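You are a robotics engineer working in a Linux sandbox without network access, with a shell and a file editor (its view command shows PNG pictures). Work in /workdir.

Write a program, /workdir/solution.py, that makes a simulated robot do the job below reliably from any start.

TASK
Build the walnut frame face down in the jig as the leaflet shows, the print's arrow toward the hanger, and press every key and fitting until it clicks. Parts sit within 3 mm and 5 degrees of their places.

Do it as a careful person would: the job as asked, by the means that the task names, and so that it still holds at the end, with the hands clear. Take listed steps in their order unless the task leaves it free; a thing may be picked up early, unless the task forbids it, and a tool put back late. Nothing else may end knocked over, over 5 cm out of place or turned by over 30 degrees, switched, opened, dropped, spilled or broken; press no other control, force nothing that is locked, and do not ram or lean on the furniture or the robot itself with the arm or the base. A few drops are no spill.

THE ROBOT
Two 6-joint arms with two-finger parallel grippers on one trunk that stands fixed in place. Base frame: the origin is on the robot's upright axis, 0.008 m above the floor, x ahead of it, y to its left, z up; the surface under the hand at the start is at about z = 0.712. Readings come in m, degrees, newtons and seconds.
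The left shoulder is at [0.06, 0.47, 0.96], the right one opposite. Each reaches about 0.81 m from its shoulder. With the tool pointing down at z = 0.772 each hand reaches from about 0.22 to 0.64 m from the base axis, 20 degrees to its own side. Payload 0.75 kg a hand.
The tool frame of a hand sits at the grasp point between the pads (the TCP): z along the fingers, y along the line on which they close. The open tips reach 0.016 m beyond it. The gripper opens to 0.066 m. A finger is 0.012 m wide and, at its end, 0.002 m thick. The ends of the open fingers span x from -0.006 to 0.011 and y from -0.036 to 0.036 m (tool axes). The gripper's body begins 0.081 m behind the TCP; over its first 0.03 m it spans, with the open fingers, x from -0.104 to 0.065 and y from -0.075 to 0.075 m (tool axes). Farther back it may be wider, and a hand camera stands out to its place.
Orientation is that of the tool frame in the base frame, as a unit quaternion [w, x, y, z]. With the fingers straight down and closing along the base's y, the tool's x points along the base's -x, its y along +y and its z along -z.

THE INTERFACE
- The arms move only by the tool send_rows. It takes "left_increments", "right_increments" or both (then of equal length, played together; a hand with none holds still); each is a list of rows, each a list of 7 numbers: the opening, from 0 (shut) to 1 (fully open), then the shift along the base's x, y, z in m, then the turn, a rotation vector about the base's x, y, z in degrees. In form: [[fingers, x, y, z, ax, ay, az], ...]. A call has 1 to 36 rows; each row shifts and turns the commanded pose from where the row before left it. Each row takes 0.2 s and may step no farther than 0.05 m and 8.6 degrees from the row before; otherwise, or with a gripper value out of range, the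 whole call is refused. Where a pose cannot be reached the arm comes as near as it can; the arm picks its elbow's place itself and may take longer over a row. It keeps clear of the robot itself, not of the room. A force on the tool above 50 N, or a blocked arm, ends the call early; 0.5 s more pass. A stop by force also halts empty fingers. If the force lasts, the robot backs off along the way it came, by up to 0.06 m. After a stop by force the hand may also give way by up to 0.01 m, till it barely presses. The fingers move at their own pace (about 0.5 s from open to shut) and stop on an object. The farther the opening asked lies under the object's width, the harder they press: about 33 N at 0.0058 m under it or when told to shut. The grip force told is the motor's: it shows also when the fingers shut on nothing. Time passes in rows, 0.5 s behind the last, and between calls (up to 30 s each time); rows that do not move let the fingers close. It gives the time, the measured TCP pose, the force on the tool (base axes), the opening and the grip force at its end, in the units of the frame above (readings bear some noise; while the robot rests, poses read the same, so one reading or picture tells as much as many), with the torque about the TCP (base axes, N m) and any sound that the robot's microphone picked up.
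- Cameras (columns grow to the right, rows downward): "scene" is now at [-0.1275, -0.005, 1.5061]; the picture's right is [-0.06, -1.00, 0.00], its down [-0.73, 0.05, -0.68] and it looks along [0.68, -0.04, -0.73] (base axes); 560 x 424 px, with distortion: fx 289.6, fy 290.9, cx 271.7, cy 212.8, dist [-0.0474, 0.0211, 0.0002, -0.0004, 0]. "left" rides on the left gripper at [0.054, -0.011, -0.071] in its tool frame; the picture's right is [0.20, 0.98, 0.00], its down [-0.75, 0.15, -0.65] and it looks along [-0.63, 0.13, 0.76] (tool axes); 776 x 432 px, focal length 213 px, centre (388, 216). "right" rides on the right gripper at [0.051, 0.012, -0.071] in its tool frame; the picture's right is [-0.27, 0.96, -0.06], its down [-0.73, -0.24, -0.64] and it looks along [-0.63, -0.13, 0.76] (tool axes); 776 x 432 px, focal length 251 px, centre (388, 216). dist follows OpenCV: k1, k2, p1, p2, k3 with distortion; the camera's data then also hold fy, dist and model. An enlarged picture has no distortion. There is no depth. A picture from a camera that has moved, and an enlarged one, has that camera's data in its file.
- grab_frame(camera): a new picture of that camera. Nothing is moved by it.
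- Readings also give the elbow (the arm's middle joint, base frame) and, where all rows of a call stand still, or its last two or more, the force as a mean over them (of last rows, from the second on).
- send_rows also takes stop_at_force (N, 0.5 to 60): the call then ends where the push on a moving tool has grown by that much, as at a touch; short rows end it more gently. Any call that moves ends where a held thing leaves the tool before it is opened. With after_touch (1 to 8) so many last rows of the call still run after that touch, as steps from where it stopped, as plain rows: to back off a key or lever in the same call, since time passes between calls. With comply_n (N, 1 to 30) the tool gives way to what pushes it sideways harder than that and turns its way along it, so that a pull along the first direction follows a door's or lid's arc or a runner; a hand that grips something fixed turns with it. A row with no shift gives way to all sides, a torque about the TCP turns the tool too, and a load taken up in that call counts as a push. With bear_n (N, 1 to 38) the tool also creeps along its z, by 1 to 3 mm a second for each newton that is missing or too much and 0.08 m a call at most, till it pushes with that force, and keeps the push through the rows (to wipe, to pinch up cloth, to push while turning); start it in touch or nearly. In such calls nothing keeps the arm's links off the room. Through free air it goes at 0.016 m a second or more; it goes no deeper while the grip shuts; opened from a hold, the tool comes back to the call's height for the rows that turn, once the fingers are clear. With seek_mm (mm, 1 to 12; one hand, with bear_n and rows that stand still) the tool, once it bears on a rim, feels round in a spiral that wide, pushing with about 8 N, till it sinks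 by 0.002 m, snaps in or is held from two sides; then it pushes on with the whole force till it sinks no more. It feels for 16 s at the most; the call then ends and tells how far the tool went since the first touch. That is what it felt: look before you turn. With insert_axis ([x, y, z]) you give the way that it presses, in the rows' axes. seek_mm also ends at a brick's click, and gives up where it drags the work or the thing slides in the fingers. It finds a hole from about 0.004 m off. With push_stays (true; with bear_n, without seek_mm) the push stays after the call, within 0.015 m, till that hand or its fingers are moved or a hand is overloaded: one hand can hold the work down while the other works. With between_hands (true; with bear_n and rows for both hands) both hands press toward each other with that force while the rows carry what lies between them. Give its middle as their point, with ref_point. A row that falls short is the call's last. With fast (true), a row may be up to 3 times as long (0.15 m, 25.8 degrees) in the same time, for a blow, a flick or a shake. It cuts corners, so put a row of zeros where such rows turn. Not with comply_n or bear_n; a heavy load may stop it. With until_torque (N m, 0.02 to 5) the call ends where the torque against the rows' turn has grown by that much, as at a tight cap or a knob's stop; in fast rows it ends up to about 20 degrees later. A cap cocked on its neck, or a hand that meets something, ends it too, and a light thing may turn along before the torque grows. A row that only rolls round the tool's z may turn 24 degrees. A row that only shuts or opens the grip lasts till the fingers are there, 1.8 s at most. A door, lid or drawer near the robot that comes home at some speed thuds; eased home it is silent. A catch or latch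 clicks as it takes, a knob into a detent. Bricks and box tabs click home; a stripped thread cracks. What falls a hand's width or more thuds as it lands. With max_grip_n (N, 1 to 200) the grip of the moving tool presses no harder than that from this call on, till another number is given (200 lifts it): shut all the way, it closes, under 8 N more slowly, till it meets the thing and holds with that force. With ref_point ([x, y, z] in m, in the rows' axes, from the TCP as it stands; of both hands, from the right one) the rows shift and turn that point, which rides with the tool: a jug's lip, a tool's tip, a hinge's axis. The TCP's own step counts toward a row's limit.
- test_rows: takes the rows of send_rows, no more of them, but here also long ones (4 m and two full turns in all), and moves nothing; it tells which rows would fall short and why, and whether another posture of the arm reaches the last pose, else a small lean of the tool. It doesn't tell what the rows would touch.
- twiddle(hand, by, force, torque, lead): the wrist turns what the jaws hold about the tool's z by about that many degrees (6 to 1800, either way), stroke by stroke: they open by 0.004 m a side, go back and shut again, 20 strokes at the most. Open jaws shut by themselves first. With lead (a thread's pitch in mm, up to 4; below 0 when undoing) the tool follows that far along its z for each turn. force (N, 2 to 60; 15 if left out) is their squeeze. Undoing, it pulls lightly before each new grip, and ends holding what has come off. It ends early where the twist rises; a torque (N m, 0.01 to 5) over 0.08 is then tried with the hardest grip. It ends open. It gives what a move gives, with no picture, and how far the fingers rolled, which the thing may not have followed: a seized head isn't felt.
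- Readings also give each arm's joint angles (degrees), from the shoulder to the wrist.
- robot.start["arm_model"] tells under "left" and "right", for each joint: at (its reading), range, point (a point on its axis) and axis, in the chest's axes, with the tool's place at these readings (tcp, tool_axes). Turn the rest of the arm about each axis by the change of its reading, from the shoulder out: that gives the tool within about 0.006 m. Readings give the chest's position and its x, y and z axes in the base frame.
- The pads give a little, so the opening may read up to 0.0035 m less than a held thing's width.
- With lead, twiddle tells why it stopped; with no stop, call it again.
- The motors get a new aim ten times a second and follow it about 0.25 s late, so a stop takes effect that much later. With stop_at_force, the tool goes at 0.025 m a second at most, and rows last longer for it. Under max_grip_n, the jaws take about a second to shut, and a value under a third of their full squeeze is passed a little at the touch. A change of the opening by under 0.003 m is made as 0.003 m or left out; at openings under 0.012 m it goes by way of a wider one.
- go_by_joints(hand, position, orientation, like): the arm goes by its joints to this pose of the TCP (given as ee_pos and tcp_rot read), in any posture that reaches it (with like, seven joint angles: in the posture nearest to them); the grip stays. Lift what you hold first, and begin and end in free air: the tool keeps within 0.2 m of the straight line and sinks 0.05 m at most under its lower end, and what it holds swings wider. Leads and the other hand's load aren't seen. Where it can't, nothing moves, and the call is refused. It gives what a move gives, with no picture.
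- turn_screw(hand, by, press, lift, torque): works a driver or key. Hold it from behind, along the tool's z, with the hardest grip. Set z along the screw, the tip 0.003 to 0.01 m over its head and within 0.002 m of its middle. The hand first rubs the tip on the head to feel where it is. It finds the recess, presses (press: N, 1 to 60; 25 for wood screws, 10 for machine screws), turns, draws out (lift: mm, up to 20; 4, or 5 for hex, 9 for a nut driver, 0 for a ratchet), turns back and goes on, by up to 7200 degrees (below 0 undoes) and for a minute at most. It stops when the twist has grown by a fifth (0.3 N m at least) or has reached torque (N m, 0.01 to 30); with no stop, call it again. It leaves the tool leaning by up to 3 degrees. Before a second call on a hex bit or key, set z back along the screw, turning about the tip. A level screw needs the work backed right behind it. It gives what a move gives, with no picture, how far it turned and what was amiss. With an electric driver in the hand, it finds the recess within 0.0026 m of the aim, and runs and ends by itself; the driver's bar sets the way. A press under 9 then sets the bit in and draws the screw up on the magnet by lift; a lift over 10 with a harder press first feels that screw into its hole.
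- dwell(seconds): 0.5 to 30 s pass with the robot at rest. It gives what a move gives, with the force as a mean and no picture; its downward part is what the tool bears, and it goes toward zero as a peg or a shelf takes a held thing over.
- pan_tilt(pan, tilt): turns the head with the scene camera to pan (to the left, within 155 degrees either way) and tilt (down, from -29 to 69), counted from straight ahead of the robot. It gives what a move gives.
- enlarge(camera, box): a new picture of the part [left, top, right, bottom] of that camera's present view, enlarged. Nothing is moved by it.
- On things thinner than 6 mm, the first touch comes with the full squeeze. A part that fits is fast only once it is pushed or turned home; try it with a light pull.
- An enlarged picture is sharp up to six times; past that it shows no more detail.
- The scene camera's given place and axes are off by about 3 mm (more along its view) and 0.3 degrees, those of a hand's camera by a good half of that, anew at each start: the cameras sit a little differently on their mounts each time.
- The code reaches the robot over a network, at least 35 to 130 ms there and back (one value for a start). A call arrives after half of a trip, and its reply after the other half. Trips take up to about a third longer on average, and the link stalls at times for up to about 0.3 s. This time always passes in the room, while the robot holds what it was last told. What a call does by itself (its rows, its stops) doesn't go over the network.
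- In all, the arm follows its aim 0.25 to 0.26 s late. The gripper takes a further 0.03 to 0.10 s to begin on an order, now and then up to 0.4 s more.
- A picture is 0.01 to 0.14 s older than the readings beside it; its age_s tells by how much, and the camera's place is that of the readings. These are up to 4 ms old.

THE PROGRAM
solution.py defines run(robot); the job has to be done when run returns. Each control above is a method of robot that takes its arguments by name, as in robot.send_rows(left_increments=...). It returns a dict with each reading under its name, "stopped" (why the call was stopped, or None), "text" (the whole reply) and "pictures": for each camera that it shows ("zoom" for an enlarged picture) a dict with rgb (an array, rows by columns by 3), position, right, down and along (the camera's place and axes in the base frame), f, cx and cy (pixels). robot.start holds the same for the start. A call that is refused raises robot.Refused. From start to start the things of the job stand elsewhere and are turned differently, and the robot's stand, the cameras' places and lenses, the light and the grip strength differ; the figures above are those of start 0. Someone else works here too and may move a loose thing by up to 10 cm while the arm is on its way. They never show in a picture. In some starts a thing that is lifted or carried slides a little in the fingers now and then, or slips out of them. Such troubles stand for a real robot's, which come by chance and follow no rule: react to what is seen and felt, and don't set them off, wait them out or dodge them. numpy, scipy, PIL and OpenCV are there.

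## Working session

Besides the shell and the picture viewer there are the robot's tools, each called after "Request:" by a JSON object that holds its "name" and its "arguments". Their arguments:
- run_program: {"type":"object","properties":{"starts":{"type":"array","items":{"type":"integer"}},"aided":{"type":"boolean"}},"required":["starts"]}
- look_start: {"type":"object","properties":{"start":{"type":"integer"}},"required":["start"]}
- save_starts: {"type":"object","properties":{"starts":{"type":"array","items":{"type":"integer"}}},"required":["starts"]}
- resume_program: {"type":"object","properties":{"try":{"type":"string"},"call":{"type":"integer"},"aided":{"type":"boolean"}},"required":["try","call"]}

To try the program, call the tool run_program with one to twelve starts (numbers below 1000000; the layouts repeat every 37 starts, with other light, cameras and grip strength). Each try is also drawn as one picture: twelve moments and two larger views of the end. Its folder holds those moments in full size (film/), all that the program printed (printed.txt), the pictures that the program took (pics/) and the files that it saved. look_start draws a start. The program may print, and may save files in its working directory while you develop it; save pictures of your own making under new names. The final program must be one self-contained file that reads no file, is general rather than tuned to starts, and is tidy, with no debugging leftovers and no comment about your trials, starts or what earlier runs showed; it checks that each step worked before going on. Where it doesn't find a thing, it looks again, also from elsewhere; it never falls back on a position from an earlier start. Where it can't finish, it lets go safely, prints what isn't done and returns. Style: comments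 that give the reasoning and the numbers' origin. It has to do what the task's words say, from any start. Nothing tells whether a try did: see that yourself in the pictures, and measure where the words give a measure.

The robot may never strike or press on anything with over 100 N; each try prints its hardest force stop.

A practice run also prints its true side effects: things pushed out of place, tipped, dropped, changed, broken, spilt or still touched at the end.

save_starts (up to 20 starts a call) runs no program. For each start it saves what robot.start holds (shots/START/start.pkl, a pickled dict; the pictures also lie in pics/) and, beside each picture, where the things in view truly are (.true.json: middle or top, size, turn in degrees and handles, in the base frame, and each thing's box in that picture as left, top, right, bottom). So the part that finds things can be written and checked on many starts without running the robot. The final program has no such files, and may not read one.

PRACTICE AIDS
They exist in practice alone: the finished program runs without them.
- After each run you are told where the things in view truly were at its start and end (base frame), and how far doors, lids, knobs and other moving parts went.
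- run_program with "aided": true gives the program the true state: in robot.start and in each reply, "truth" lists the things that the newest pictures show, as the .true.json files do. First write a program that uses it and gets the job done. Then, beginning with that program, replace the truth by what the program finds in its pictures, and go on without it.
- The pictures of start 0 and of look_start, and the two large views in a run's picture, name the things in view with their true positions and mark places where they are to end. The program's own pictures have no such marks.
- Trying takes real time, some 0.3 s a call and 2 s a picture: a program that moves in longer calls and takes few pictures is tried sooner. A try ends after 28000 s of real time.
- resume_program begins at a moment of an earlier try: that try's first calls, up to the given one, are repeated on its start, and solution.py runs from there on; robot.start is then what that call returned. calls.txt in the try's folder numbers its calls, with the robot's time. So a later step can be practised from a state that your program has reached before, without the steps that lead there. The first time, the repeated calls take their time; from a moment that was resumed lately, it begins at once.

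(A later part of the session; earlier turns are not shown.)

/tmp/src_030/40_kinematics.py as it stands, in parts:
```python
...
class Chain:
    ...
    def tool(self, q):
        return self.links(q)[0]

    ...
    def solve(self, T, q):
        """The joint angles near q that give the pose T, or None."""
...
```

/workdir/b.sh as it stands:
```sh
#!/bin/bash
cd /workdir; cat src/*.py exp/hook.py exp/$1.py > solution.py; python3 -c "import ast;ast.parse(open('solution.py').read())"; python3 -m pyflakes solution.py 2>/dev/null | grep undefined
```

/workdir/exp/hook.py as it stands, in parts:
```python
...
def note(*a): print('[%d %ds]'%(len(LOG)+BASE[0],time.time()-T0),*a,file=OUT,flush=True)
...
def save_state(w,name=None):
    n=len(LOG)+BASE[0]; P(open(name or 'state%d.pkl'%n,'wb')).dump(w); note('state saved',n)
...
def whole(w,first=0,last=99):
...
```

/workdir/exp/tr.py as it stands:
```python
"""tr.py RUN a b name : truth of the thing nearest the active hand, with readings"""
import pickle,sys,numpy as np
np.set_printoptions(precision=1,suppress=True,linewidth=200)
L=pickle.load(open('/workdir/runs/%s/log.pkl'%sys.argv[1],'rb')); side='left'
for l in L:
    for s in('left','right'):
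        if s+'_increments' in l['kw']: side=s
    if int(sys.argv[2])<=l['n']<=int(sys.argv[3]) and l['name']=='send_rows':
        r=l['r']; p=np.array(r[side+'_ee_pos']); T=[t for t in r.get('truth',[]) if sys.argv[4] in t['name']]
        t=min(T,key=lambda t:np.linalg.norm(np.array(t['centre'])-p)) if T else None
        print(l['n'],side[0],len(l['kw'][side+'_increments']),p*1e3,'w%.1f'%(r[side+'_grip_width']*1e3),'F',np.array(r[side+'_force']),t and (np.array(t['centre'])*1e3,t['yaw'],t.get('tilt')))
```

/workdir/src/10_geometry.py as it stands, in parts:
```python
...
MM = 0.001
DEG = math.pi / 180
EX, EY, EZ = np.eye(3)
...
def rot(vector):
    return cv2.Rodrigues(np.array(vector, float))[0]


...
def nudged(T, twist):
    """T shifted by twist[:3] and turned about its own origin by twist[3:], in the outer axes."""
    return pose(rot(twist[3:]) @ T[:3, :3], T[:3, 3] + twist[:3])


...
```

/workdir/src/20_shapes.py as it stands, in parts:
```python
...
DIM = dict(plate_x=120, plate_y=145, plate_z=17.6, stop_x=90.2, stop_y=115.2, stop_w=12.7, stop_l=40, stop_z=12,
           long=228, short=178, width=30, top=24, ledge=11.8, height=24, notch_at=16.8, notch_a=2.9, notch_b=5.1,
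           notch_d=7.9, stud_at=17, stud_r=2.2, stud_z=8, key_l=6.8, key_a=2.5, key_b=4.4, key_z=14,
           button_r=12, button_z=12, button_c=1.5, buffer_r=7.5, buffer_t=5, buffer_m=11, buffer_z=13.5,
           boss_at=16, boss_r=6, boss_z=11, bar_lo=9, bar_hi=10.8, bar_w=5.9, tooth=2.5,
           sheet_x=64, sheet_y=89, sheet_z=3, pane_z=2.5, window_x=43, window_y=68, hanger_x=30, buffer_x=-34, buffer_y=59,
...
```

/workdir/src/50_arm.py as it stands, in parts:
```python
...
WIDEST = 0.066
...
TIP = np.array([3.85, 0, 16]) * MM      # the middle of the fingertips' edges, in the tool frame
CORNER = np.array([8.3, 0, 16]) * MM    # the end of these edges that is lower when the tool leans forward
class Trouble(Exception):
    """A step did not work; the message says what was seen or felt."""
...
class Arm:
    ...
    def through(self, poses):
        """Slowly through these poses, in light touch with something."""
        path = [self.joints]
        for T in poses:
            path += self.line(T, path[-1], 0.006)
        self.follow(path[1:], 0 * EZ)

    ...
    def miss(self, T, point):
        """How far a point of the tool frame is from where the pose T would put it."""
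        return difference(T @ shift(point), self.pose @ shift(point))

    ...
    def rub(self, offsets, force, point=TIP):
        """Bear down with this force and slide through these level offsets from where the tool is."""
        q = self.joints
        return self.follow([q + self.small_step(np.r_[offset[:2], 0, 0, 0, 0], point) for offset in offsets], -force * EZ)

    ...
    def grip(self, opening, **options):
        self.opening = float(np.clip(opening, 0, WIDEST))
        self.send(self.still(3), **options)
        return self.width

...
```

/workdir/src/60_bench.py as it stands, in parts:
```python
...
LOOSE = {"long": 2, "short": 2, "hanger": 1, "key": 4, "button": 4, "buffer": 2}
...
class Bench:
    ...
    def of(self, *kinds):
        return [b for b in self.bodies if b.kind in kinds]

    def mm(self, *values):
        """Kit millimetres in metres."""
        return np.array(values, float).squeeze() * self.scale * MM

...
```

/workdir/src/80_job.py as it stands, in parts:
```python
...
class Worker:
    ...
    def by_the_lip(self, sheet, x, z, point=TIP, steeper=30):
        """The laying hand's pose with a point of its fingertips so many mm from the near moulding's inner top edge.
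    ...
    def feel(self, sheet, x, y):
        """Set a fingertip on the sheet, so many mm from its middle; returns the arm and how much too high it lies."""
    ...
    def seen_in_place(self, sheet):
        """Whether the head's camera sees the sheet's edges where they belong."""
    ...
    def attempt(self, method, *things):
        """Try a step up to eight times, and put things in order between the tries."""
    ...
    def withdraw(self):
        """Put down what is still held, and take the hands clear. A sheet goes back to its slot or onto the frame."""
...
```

```bash
cd /workdir && awk '/^\[(3[3-5][0-9]) /' runs/036_start76/out.txt | grep -v " look " | cut -c1-150 | head -24; grep HOME runs/036_start76/out.txt | head -4; python3 exp/tr.py 036_start82 427 475 "window mount" | cut -c1-130;  awk '/^\[(4[5-7][0-9]) /' runs/036_start82/out.txt | grep -v " look " | cut -c1-150; ls runs/036_start82 | grep -E "^s04[2-6]" | tr '\n' ' '
```

```text
[332 641s]  lower 1 [-0.7  0.   0.1  0.1 -0.1  0.1] [1.  1.2 1.9]
[333 643s]   pinch 1.7999999999999998 26.0
[334 645s]   lifted [-1.   0.6 -3.2]
[337 653s]   watch (np.float64(0.8111587982832618), 233) [-2.13  0.06  1.23 -0.05 -0.46 -0.04]
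[338 654s]  lower 1 [ 0.8 -0.3 -0.3  0.  -0.   0.3] [-2.2 -5.5  2.6]
[339 658s]   edge [-0.12 -0.06  0.21 -0.03  0.22 -0.02] [-1.9 -5.3  2.5]
[340 658s]   watch (np.float64(0.8242677824267782), 239) [-0.26 -0.63 -0.23  0.75 -0.05 -0.19]
[342 666s]   down [-1.22  0.82 -2.8  -0.06  0.59  0.06] [-5.3 -9.5  6.2] 146.20962617367434
[347 682s]   pushed [27.07 -7.38  8.04  0.84 -1.65 -0.67] [-23.2 -17.1   7. ]
[349 689s]   >> None snap
[349 689s] state saved 349
[349 689s] STEP 15 bedding the mount
[352 696s]   seen 0.3963963963963964 [-2.23 -0.2   0.    0.    0.   -0.44]
[357 709s]   pushed [ 2.96 -4.35 -2.94 -0.23  0.21 -0.37] [-6.5 -6.4  4.2]
[243 477s]   HOME [-0.41  0.5   0.57] 1.2155617066828626
[256 495s]   HOME [-0.78  0.07  0.98] 1.024022683461644
[269 511s]   HOME [ 0.11 -0.54  1.1 ] 0.2786664187954277
[280 522s]   HOME [ 0.15 -0.04  0.09] 1.2164427774452142
427 r 2 [455.9 -81.3 842.5] w2.2 F [-1.3 -3.4  0.6] (array([515., -60., 805.]), -84.0, 150)
428 r 9 [457.3 -81.1 827.9] w2.2 F [-2.2 -4.4  3.1] (array([517., -60., 792.]), -84.0, 151)
430 r 3 [457.2 -81.2 827.9] w66.1 F [1.2 0.1 0.1] (array([509., -61., 777.]), -84.0, 164)
431 r 9 [468.9 -81.6 800.3] w65.8 F [-4.8 -7.4  5.8] (array([509., -60., 768.]), -84.0, 172)
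433 r 17 [425.  -87.2 809.3] w65.8 F [ 4.4  4.8 -2.7] (array([504., -61., 768.]), -86.0, 172)
434 r 3 [423.7 -87.6 809. ] w0.0 F [ 3.6  6.1 -2.7] (array([504., -61., 768.]), -86.0, 172)
435 r 3 [397.6 -89.6 805. ] w0.0 F [ 3.1  4.6 -3.6] (array([504., -61., 768.]), -86.0, 172)
436 r 23 [421.1 -85.6 783.4] w0.0 F [-0.2  0.8  3. ] (array([506., -61., 768.]), -85.0, 172)
437 r 5 [419.5 -87.7 807.3] w0.0 F [ 0.8  1.4 -3.7] (array([506., -61., 768.]), -85.0, 172)
438 r 3 [418.4 -90.2 826.3] w0.0 F [ 0.  -1.1 -2.9] (array([506., -61., 768.]), -85.0, 172)
439 r 29 [ 254.2 -585.2 1017.8] w65.8 F [0.7 0.7 2.4] (array([506., -61., 768.]), -85.0, 172)
449 r 30 [394.9 -93.5 804.8] w0.0 F [-1.2 -1.3  2. ] (array([506., -61., 768.]), -85.0, 172)
450 r 3 [394.9 -93.5 804.8] w0.0 F [-1.2 -1.3  2.2] (array([506., -61., 768.]), -85.0, 172)
451 r 3 [394.  -90.9 805.3] w0.0 F [ 2.1  4.7 -2.8] (array([506., -61., 768.]), -85.0, 172)
452 r 23 [448.  -85.5 781.4] w0.0 F [-4.3 -5.5  1.1] (array([521., -59., 758.]), -84.0, 180)
454 r 8 [434.3 -88.7 799. ] w0.0 F [ 4.2  5.8 -2.4] (array([520., -59., 758.]), -84.0, 180)
455 r 14 [469.  -41.6 803.1] w0.0 F [1.  0.2 2.2] (array([520., -59., 758.]), -84.0, 180)
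456 r 5 [467.  -40.2 777.6] w0.0 F [ -7.4 -11.1   6.3] (array([521., -59., 758.]), -84.0, 180)
457 r 2 [467.3 -40.2 777.3] w0.0 F [-7.6 -8.3 11.9] (array([522., -59., 758.]), -84.0, 180)
459 r 11 [467.5 -40.1 777.1] w0.0 F [ -9.4 -11.3  16.5] (array([522., -59., 758.]), -84.0, 180)
460 r 4 [466.4 -41.4 794.2] w0.0 F [ 0.6 -0.2 -2.3] (array([522., -59., 758.]), -84.0, 180)
461 r 30 [ 254.1 -583.6 1019.7] w65.8 F [0.6 0.4 3.5] (array([522., -59., 758.]), -84.0, 180)
463 r 28 [ 474.9 -102.8  796.3] w0.0 F [-1.  -1.7  2.4] (array([522., -59., 758.]), -84.0, 180)
464 r 4 [ 475.8 -101.8  779.7] w0.0 F [1.6 0.8 1.8] (array([522., -59., 758.]), -84.0, 180)
465 r 2 [ 476.2 -102.   777.5] w0.0 F [-2.6 -2.3  6.8] (array([522., -59., 758.]), -84.0, 180)
467 r 4 [ 475.3 -102.5  799.7] w0.0 F [ 0.2 -1.1 -2.6] (array([522., -59., 758.]), -84.0, 180)
468 r 27 [ 255.5 -583.8 1024.7] w66.1 F [0.6 0.1 3.2] (array([522., -59., 758.]), -84.0, 180)
469 l 32 [560.4  17.7 802.2] w0.0 F [-2.8  3.6  2.3] (array([522., -59., 758.]), -84.0, 180)
470 l 5 [558.8  14.4 780.9] w0.0 F [-6.2  5.6  2.4] (array([522., -59., 758.]), -84.0, 180)
471 l 2 [559.6  13.3 779.4] w0.0 F [-8.3  6.3  5.6] (array([522., -60., 758.]), -84.0, 180)
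473 l 4 [558.6  12.6 801.7] w0.0 F [ 7.3 -5.  -3.8] (array([522., -60., 758.]), -84.0, 180)
474 l 31 [ 258.7  575.2 1028.5] w66.1 F [0.4 0.1 2.1] (array([522., -60., 758.]), -84.0, 180)
475 r 22 [ 630.8 -378.1  906.9] w31.9 F [8.5 2.1 1.1] (array([522., -60., 758.]), -84.0, 180)
[452 857s]   pushed [ 0.62 -0.3  -0.28  0.24 -0.06 -0.07] [-4.3 -5.5  1.1]
[458 867s]   feel -50 20 [ 0.83  1.02  0.01  0.13 -0.15 -0.28] [-7.6 -8.3 11.9]
[462 880s]   seen 0.7078189300411523 [ 0.14  2.18  0.    0.    0.   -0.1 ]
[466 887s]   feel -48 -40 [ 0.43 -0.86 -0.67  0.69 -0.01 -0.12] [-2.6 -2.3  6.8]
[472 901s]   feel 46 62 [ 1.55  2.31 -0.13 -0.2   0.2  -0.06] [-8.3  6.3  5.6]
[472 901s] state saved 472
[472 901s] STEP 16 laying the print
[472 901s] plan ((1, 0, 25), 3.4, 180) ((1, 0, 25), 0.0, 90) ((1, -15, 25), 0.4, 90) ((1, -15, 25), 0.4, 119)
[478 913s]  lower 2 [ 0.6 -0.3 -1.4  0.   0.2 -0.1] [ 3.5 -0.3  2.5]
[479 914s]   pinch 3.0999999999999996 21.6
s0424_106.jpg s0425_107.jpg s0429_108.jpg s0432_109.jpg s0448_110.jpg s0453_111.jpg s0458_112.jpg s0462_113.jpg s0466_114.jpg 
```

```bash
cd /workdir && ./rep <<'EOF'
@@@ 80
    def push_in(self, sheet):
...
        arm, outside = self.sheet_way[-1].arm, -self.bench.mm(DIM["top"]) / MM - 3
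===
    def push_in(self, sheet, start=5):
        """Push the sheet off the near moulding with the shut fingers, which start so many mm above its top. From
        below that, they rise at the moulding and lift the mount's border over a stud that has got into its window."""
        arm, outside = self.sheet_way[-1].arm, -self.bench.mm(DIM["top"]) / MM - 3
@@@ 80
        way = (outside - 22, -5), (outside, -5), (outside + 1, 7), (-16, 0), (-8, -0.5), (3, -0.5)
        arm.through([self.by_the_lip(sheet, x, z) for x, z in way])
===
        way = [self.by_the_lip(sheet, x, z) for x, z in ((outside - 22, start), (outside - 3, start), (outside - 3, 8))]
        arm.through(way)
        if arm.miss(way[-1], TIP)[2] > 7 * MM:
            raise Trouble("the fingertips did not rise over the near moulding")
        arm.through([self.by_the_lip(sheet, x, z) for x, z in ((outside + 3, 7), (-16, 0), (-8, -0.5), (3, -0.5))])
@@@ 80
                self.push_in(sheet)
            if swing:
===
                self.push_in(sheet, -5 if sheet.kind == "mount" else 5)
            if swing:
EOF
awk '/^\[(4[7-9][0-9]|5[0-8][0-9]) /' runs/036_start120/out.txt | grep -v " look " | grep -A40 "STEP 18" | cut -c1-150 | head -40; python3 exp/tr.py 036_start120 490 575 "studded" | cut -c1-130 | awk 'NR%6==0'; grep -B8 "closed to 6.4" runs/036_start117/out.txt | cut -c1-170;  grep -A8 "closed to 6.4" runs/036_start117/out.txt | cut -c1-170
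```

```text
496 l 8 [470.7 -75.2 790.5] w65.8 F [-4.4  9.1  3.8] (array([518., -85., 759.]), -85.0, 5)
504 l 3 [436.2 -76.4 802.3] w0.0 F [ 1.2 -1.3 -2.2] (array([519., -85., 759.]), -85.0, 5)
511 r 4 [561.3 -20.4 776. ] w0.0 F [0.8 0.6 2.1] (array([529., -80., 757.]), -87.0, 0)
519 r 9 [ 492.5 -119.4  796.1] w0.0 F [1.7 2.  2.4] (array([532., -80., 757.]), -86.0, 0)
527 r 11 [524.  -77.5 796.3] w0.0 F [2.6 1.5 1.6] (array([534., -79., 757.]), -85.0, 0)
534 r 2 [ 492.1 -123.1  770.5] w0.0 F [-5.1 -3.   8.3] (array([530., -81., 755.]), -83.0, 1)
542 r 2 [524.3 -79.3 771.3] w0.0 F [-10.3  -8.9   8.2] (array([530., -81., 755.]), -83.0, 1)
550 r 4 [561.  -19.8 774.8] w0.0 F [-7.4 -7.5  2.8] (array([530., -81., 756.]), -83.0, 1)
565 r 4 [ 492.  -120.3  772.6] w0.0 F [-1.2 -1.4  2.3] (array([530., -81., 756.]), -83.0, 1)
573 r 5 [522.3 -78.8 772.8] w0.0 F [1.3 0.9 1.1] (array([529., -80., 756.]), -83.0, 1)
[429 935s]  look l [ 0.3 -0.1 -0.3  0.  -0.2 -0. ] jig 0.84/64 | long 1.00/30 [ 0.   0.4 -0.2]
[429 935s]   feel 46 62 [-1.3  -0.12 -1.37 -0.26  0.27  0.  ] [-1.2  0.5  6.7]
[429 935s] state saved 429
[429 935s] STEP 18 laying the backing
[429 935s] plan ((-1, 0, -25), 11.3, 159) ((-1, 0, -25), 0.0, 90) ((1, 0, 25), 0.0, 90) ((1, 0, 25), 0.1, 120)
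[433 946s]  look r [-0.  -0.   0.5 -0.1 -0.2  0. ] jig 0.00/0 | rack 0.96/352 [ 0.  0. -0.]
[434 947s]  lower 1 [ 0.1  1.3  1.   0.3 -0.3  0.3] [-0.4 -1.4  1.5]
[435 948s]   pinch 6.4 21.4
[436 950s] TROUBLE the fingers closed to 6.4 mm on the backing
[436 950s] TROUBLE the fingers closed to 6.4 mm on the backing
[447 962s] plan ((1, -15, -25), 11.0, 157) ((1, -15, -25), 0.4, 90) ((1, 0, 25), 0.0, 90) ((1, 0, 25), 0.1, 120)
[449 967s]  look r [ 2.1 -2.   1.6  0.   0.5  0.2] jig 0.95/38 | rack 0.93/245 [-1.4 -0.3  0. ]
[451 968s]  lower 2 [ 0.4  0.3  1.   0.   0.1 -0. ] [-11.1  -2.   -0.8]
[452 969s]   pinch 5.6 20.9
[453 971s]   lifted [-14.5  -2.6  -2.9]
[456 985s]   watch (np.float64(0.8762541806020067), 299) [ 2.35 -1.17 -1.63  0.74 -0.46 -0.06]
[458 987s]  lower 1 [ 0.5  0.2  1.9 -0.1  0.1 -0.1] [-3.6  2.1  2.8]
[459 988s]   pinch 2.4 21.2
```

```bash
cd /workdir; grep -n "def push_in" -A18 src/80_job.py | head -22; grep -A75 "STEP 18" runs/036_start120/out.txt | grep -v " look " | cut -c1-130 | head -48; python3 exp/tr.py 036_start120 488 610 "studded" | sed -E 's/.*\(array/(/' | uniq -c | cut -c1-70
```

```text
622:    def push_in(self, sheet, start=5):
623-        """Push the sheet off the near moulding with the shut fingers, which start so many mm above its top. From
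624-        below that, they rise at the moulding and lift the mount's border over a stud that has got into its window."""
625-        arm, outside = self.sheet_way[-1].arm, -self.bench.mm(DIM["top"]) / MM - 3
626-        above = self.by_the_lip(sheet, outside - 22, 25)
627-        if norm(arm.miss(above, TIP)[:3]) > 0.05 or arm.width < 0.03:
628-            self.other(arm).park()
629-            arm.travel(above, 0)
630-        arm.grip(0)
631-        arm.straight(above)
632-        way = [self.by_the_lip(sheet, x, z) for x, z in ((outside - 22, start), (outside - 3, start), (outside - 3, 8))]
633-        arm.through(way)
634-        if arm.miss(way[-1], TIP)[2] > 7 * MM:
635-            raise Trouble("the fingertips did not rise over the near moulding")
636-        arm.through([self.by_the_lip(sheet, x, z) for x, z in ((outside + 3, 7), (-16, 0), (-8, -0.5), (3, -0.5))])
637-        note("  pushed", tw(arm.miss(self.by_the_lip(sheet, 3, -0.5), TIP)), arm.reading("force")); snap(arm.look(), [], [])
638-        arm.through([self.by_the_lip(sheet, -4, 3), self.by_the_lip(sheet, -12, 20)])
639-
640-    def feel(self, sheet, x, y):
[466 935s] STEP 18 laying the backing
[466 936s] plan ((1, 0, -25), 7.2, 171) ((1, 0, -25), 0.0, 90) ((1, -15, 25), 0.4, 90) ((1, -15, 25), 2.0, 119)
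[472 945s]  lower 3 [ 0.4  0.1  2.6 -0.  -0.5  0. ] [-13.4  -1.8  -1.1]
[473 946s]   pinch 2.5999999999999996 33.6
[474 948s]   lifted [-9.2 -0.5 -0.7]
[477 961s]   watch (np.float64(0.8645833333333334), 288) [ 2.48 -0.17 -0.81  0.09  0.12 -0.07]
[481 965s]  lower 3 [-0.6 -0.5  1.1  0.1 -0.1 -0.1] [-3.4  2.1  1.3]
[482 966s]   pinch 1.7 33.0
[489 986s]   watch (np.float64(0.9390243902439024), 164) [ 1.81 -0.36 -2.55 -0.    0.18  0.24]
[492 989s]  lower 3 [ 2.2 -0.5  1.1  0.2  0.1 -0.1] [-2.3  3.8  1.6]
[493 994s]   edge [ 1.95  0.42  0.85 -0.28  0.45  0.32] [ 3.5 -7.6 -2. ]
[494 995s]   watch (np.float64(0.9644970414201184), 169) [ 0.16  0.93  1.19 -1.25  0.14  0.35]
[496 1005s]   down [ 0.1  -2.17 -2.84 -0.11  0.29  0.  ] [-4.4  9.1  3.8] 140.9701828641637
[501 1023s]   pushed [24.6  12.53  5.2   0.46 -1.48  1.03] [-17.1   6.8   3.9]
[503 1031s] state saved 503
[503 1031s] STEP 19 bedding the backing
[509 1044s]   feel -48 -40 [-3.31 -3.38 -3.98 -0.1   0.31  0.27] [ 0.4 -1.1  9.3]
[513 1051s]   feel 46 62 [-3.09 -1.44 -4.48 -0.44  0.89 -0.01] [-1.  -2.1  4.9]
[517 1061s]   feel -10 0 [ 0.5  -0.85 -3.7   0.22  0.25  0.16] [-8.1 -5.8 10. ]
[522 1077s]   feel -48 -40 [-0.51 -0.82 -3.85  0.02  0.13 -0.02] [-0.1 -0.3 15.9]
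[526 1086s]   feel 46 62 [ 0.75 -2.28 -4.66 -0.36  0.28 -0.28] [-6.  -5.6  9. ]
[530 1095s]   feel -10 0 [-0.13 -0.78 -3.12 -0.08  0.21 -0.1 ] [-10.8  -8.4   9.9]
[535 1108s]   feel -48 -40 [ 0.66  1.31 -1.25  0.24 -0.36  0.12] [-5.1 -3.   8.3]
[539 1116s]   feel 46 62 [-1.31 -1.97 -3.94 -0.62  0.68 -0.18] [-8.2 -7.2  8.6]
[543 1124s]   feel -10 0 [-0.62 -1.52 -2.04 -0.08  0.34 -0.09] [-10.3  -8.9   8.2]
[548 1137s]   feel -48 -40 [ 0.47 -0.2  -1.29  0.21  0.06 -0.17] [-8.2 -6.6  8.3]
[552 1145s]   feel 46 62 [-1.16 -1.4  -3.74 -0.4   0.56  0.06] [-1.4  0.5  6.6]
[552 1145s] TROUBLE the backing does not lie flat in the frame
[567 1165s]   feel -48 -40 [-0.7  -1.2  -1.38  0.1   0.06 -0.11] [-5.4 -3.8  6.6]
[571 1173s]   feel 46 62 [-0.59 -1.79 -3.68 -0.54  0.34  0.08] [-8.1 -8.3 10.2]
[575 1181s]   feel -10 0 [-0.97 -3.31 -2.1  -0.41  0.76  0.3 ] [-4.8 -1.9  4.3]
[580 1194s]   feel -48 -40 [ 0.52 -0.19 -1.32  0.09 -0.01  0.09] [-4.3 -3.2  6.1]
[584 1201s]   feel 46 62 [-1.3  -1.44 -4.11 -0.59  0.7  -0.05] [0.1 1.1 5.8]
[588 1209s]   feel -10 0 [-0.73 -0.1  -1.84 -0.    0.42 -0.06] [-3.2 -2.6  7.5]
[593 1224s]   feel -48 -40 [ 0.27 -0.12 -1.26  0.21 -0.1   0.05] [-3.8 -2.4  8. ]
[597 1233s]   feel 46 62 [-1.23 -1.72 -4.09 -0.37  0.42 -0.29] [0.1 0.7 5.8]
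[601 1242s]   feel -10 0 [ 0.72 -1.21 -2.02 -0.04  0.06  0.21] [-3.7 -2.3  7.3]
[606 1260s]   feel -48 -40 [-0.25  1.89 -0.45  0.33 -0.09  0.08] [-7.2 -7.1  7.8]
[610 1267s]   feel 46 62 [ 0.47 -1.08 -1.04 -0.26 -0.15  0.1 ] [-3.5 -3.2  5.1]
[610 1267s] state saved 610
[610 1267s] STEP 20 setting the buttons on
[610 1267s] take button left (0, 27, 0, 5) [309.  97. 726.]
[617 1282s]  lower 2 [-0.9 -0.8  0.   0.   0.  -0.1] [-0.6  4.3  2.1]
[618 1283s]  width 21.2 of 22.5 32.5
[620 1289s]   hold 0.88 0 [-0.07 -0.02 -0.03  0.2   0.21 -0.05]
[624 1292s]  lower 2 [-0.5 -0.5  0.1 -0.4  0.1 -0. ] [-6.   6.9  1.4]
[629 1298s]   IN 0 [-0.33 -0.59 -2.59  0.9  -0.14 -0.05] [-1.3  2.4  2.2]
      1 (([526., -86., 794.]), -83.0, 30)
      1 (([527., -83., 793.]), -83.0, 30)
      1 (([525., -85., 789.]), -83.0, 30)
      1 (([525., -86., 782.]), -83.0, 28)
      1 (([518., -86., 766.]), -84.0, 12)
      4 (([518., -85., 759.]), -85.0, 5)
      5 (([519., -85., 759.]), -85.0, 5)
      1 (([527., -82., 757.]), -87.0, 0)
      3 (([529., -80., 757.]), -87.0, 0)
      2 (([531., -80., 757.]), -86.0, 0)
      2 (([532., -80., 757.]), -86.0, 0)
      1 (([532., -79., 757.]), -86.0, 0)
      2 (([532., -80., 757.]), -86.0, 0)
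      2 (([532., -79., 757.]), -86.0, 0)
      3 (([534., -79., 757.]), -85.0, 0)
      2 (([534., -79., 757.]), -85.0, 2)
      1 (([530., -81., 755.]), -83.0, 1)
      2 (([529., -82., 756.]), -83.0, 1)
      1 (([530., -81., 755.]), -83.0, 1)
      1 (([529., -82., 755.]), -83.0, 1)
      2 (([530., -81., 755.]), -83.0, 1)
      1 (([530., -81., 756.]), -83.0, 1)
      3 (([530., -81., 755.]), -83.0, 1)
      2 (([530., -81., 756.]), -83.0, 1)
      1 (([530., -81., 755.]), -83.0, 1)
      2 (([530., -81., 756.]), -83.0, 1)
      1 (([530., -80., 755.]), -83.0, 1)
      5 (([530., -81., 756.]), -83.0, 1)
      1 (([530., -81., 755.]), -83.0, 1)
      2 (([530., -80., 756.]), -83.0, 1)
      1 (([530., -80., 755.]), -83.0, 1)
      2 (([529., -80., 756.]), -83.0, 1)
      1 (([530., -80., 755.]), -83.0, 1)
      1 (([530., -79., 755.]), -83.0, 1)
      2 (([530., -79., 756.]), -83.0, 1)
      1 (([530., -79., 755.]), -83.0, 1)
      2 (([530., -79., 756.]), -83.0, 1)
      1 (([530., -79., 755.]), -83.0, 1)
      2 (([529., -80., 756.]), -83.0, 1)
      2 (([530., -80., 755.]), -83.0, 1)
      2 (([529., -81., 756.]), -83.0, 1)
      1 (([529., -81., 755.]), -83.0, 1)
      1 (([529., -81., 756.]), -83.0, 1)
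      1 (([530., -80., 756.]), -83.0, 1)
      1 (([530., -80., 755.]), -83.0, 1)
      1 (([529., -81., 756.]), -83.0, 1)
      1 (([529., -81., 755.]), -83.0, 1)
      1 (([530., -80., 755.]), -83.0, 1)
      1 (([529., -84., 754.]), -83.0, 0)
      2 (([528., -84., 754.]), -83.0, 0)
      1 (([529., -84., 754.]), -83.0, 0)
      2 (([528., -84., 754.]), -83.0, 0)
      1 (([529., -84., 754.]), -83.0, 0)
```

```bash
cd /workdir && ./rep <<'EOF'
@@@ 80
        for swing in (3, 5, 8, 0):
...
        raise Trouble(f"the {sheet.kind} does not lie flat in the frame")
===
        for swing in (3, 5, 8, 0):
            near = far = 0.02
            if sheet.kind != "mount" or self.seen_in_place(sheet):
                near, far = (self.feel(sheet, x, y)[1] for x, y in ((-48, -40), (46, 62)))
            if max(near, far) < MM + 0.35 * rim:
                return
            if swing and max(near, far) > rim + 2 * MM:
                self.push_in(sheet, -5 if sheet.kind == "mount" else 5)
            if swing:
                arm, _ = self.feel(sheet, -50 if sheet.kind == "mount" else -10, 20 * (sheet.kind == "mount"))
                downhill = (EX + EY) * np.clip((near - far) / (4 * MM), -0.5, 0.5)
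                arm.rub([(downhill + rot(EZ * k * 30 * DEG) @ EX * (k < 13)) * swing * MM for k in range(14)], 3, CORNER)
        raise Trouble(f"the {sheet.kind} does not lie flat in the frame")
EOF
for d in runs/0{26,30,32,33,36}_*; do n=$(grep -c "TROUBLE.*left the tool" $d/out.txt); l=$(grep -c "LOST" $d/out.txt); s=$(grep -c "STEP" $d/out.txt); [ "$n$l" != "00" ] && { echo "$d $n $l steps $s"; grep -E ">> stopped.*left the tool|LOST" $d/out.txt | cut -c1-75; }; done; ls -d runs/0{26,30,32,33,36}_* | wc -l
```

```text
runs/030_start1 2 2 steps 19
[93 144s]   >> stopped in row 8 (left hand): the held thing left the tool; 
[94 145s] LOST long [448.78 224.7  895.66]
[537 837s]   >> stopped in row 5 (right hand): the held thing left the tool
[540 839s] LOST backing [ 637.07 -316.93  880.31]
runs/030_start19 1 1 steps 19
[439 707s]   >> stopped in row 3 (right hand): the held thing left the tool
[442 709s] LOST backing [ 658.71 -334.28  917.56]
runs/032_start46 1 1 steps 34
[471 966s]   >> stopped in row 8 (right hand): the held thing left the tool
[472 967s] LOST backing [ 676.14 -398.22  874.21]
runs/032_start61 1 0 steps 20
[485 986s]   >> stopped in row 5 (left hand): the held thing left the tool;
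runs/033_start80 1 1 steps 7
[278 532s]   >> stopped in row 6 (right hand): the held thing left the tool
[279 533s] LOST key [625.16 -89.1  890.49]
runs/036_start82 2 2 steps 34
[108 274s]   >> stopped in row 6 (left hand): the held thing left the tool;
[109 274s] LOST long [530.87 315.42 849.5 ]
[369 694s]   >> stopped in row 8 (right hand): the held thing left the tool
[370 695s] LOST pane [ 542.32 -380.22  891.26]
48
```

```bash
cd /workdir && cat > exp/e20.py <<'EOF'
RNG=[None]; FRESH=[None]
_send=Arm.send
def send(self,rows,**k):
    p=self.held
    if p and p.kind in LOOSE and len(rows)>14 and FRESH[0] is not p:
        FRESH[0]=p
        if RNG[0].random()<(0.08 if p.kind in('long','short') else 0.3):
            n=int(RNG[0].integers(5,9)); _send(self,rows[:n]+[[(self.width+0.008)/WIDEST,*r[1:]] for r in rows[n:n+1]]+[[(self.width+0.008)/WIDEST,0,0,0,0,0,0]]*2)
            T=self.nominal.tool(CMD[0])
            for r in rows[:n+1]: T=nudged(T,np.r_[r[1:4],np.radians(r[4:])])
            self.command=self.nominal.solve(T,self.joints); self.grip(0); note('INJECT',p.kind); raise Trouble('injected slip')
    return _send(self,rows,**k)
Arm.send=send
CMD=[None]; _rows=Arm.rows
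def rows(self,*a): CMD[0]=self.command; return _rows(self,*a)
Arm.rows=rows
def go(robot):
    w=Worker(robot); RNG[0]=np.random.default_rng(int(robot.start['pictures']['scene']['rgb'].sum()))
    try: w.attempt(w.prepare); save_state(w); note('parts',[b.kind for b in w.bench.of(*LOOSE)],w.bench.scale); whole(w)
    finally: w.withdraw()
EOF
./b.sh e20; cat dry.sh; timeout 500 ./dry.sh 25 6 2>&1 | tail
```

```text
#!/bin/bash
cd /workdir; L=${@:-$(seq 0 21) 23 24 25 26}; for k in $L; do echo $k; done | OMP_NUM_THREADS=1 xargs -P 2 -I{} sh -c 'python3 exp/f32.py {} > /tmp/dry{}.txt 2>&1'; for k in $L; do head -6 /tmp/dry$k.txt; done | cut -c1-200 | head -90
25 calls 672 rows 3596 takes 17 36s
6 calls 716 rows 4198 takes 20 43s
```

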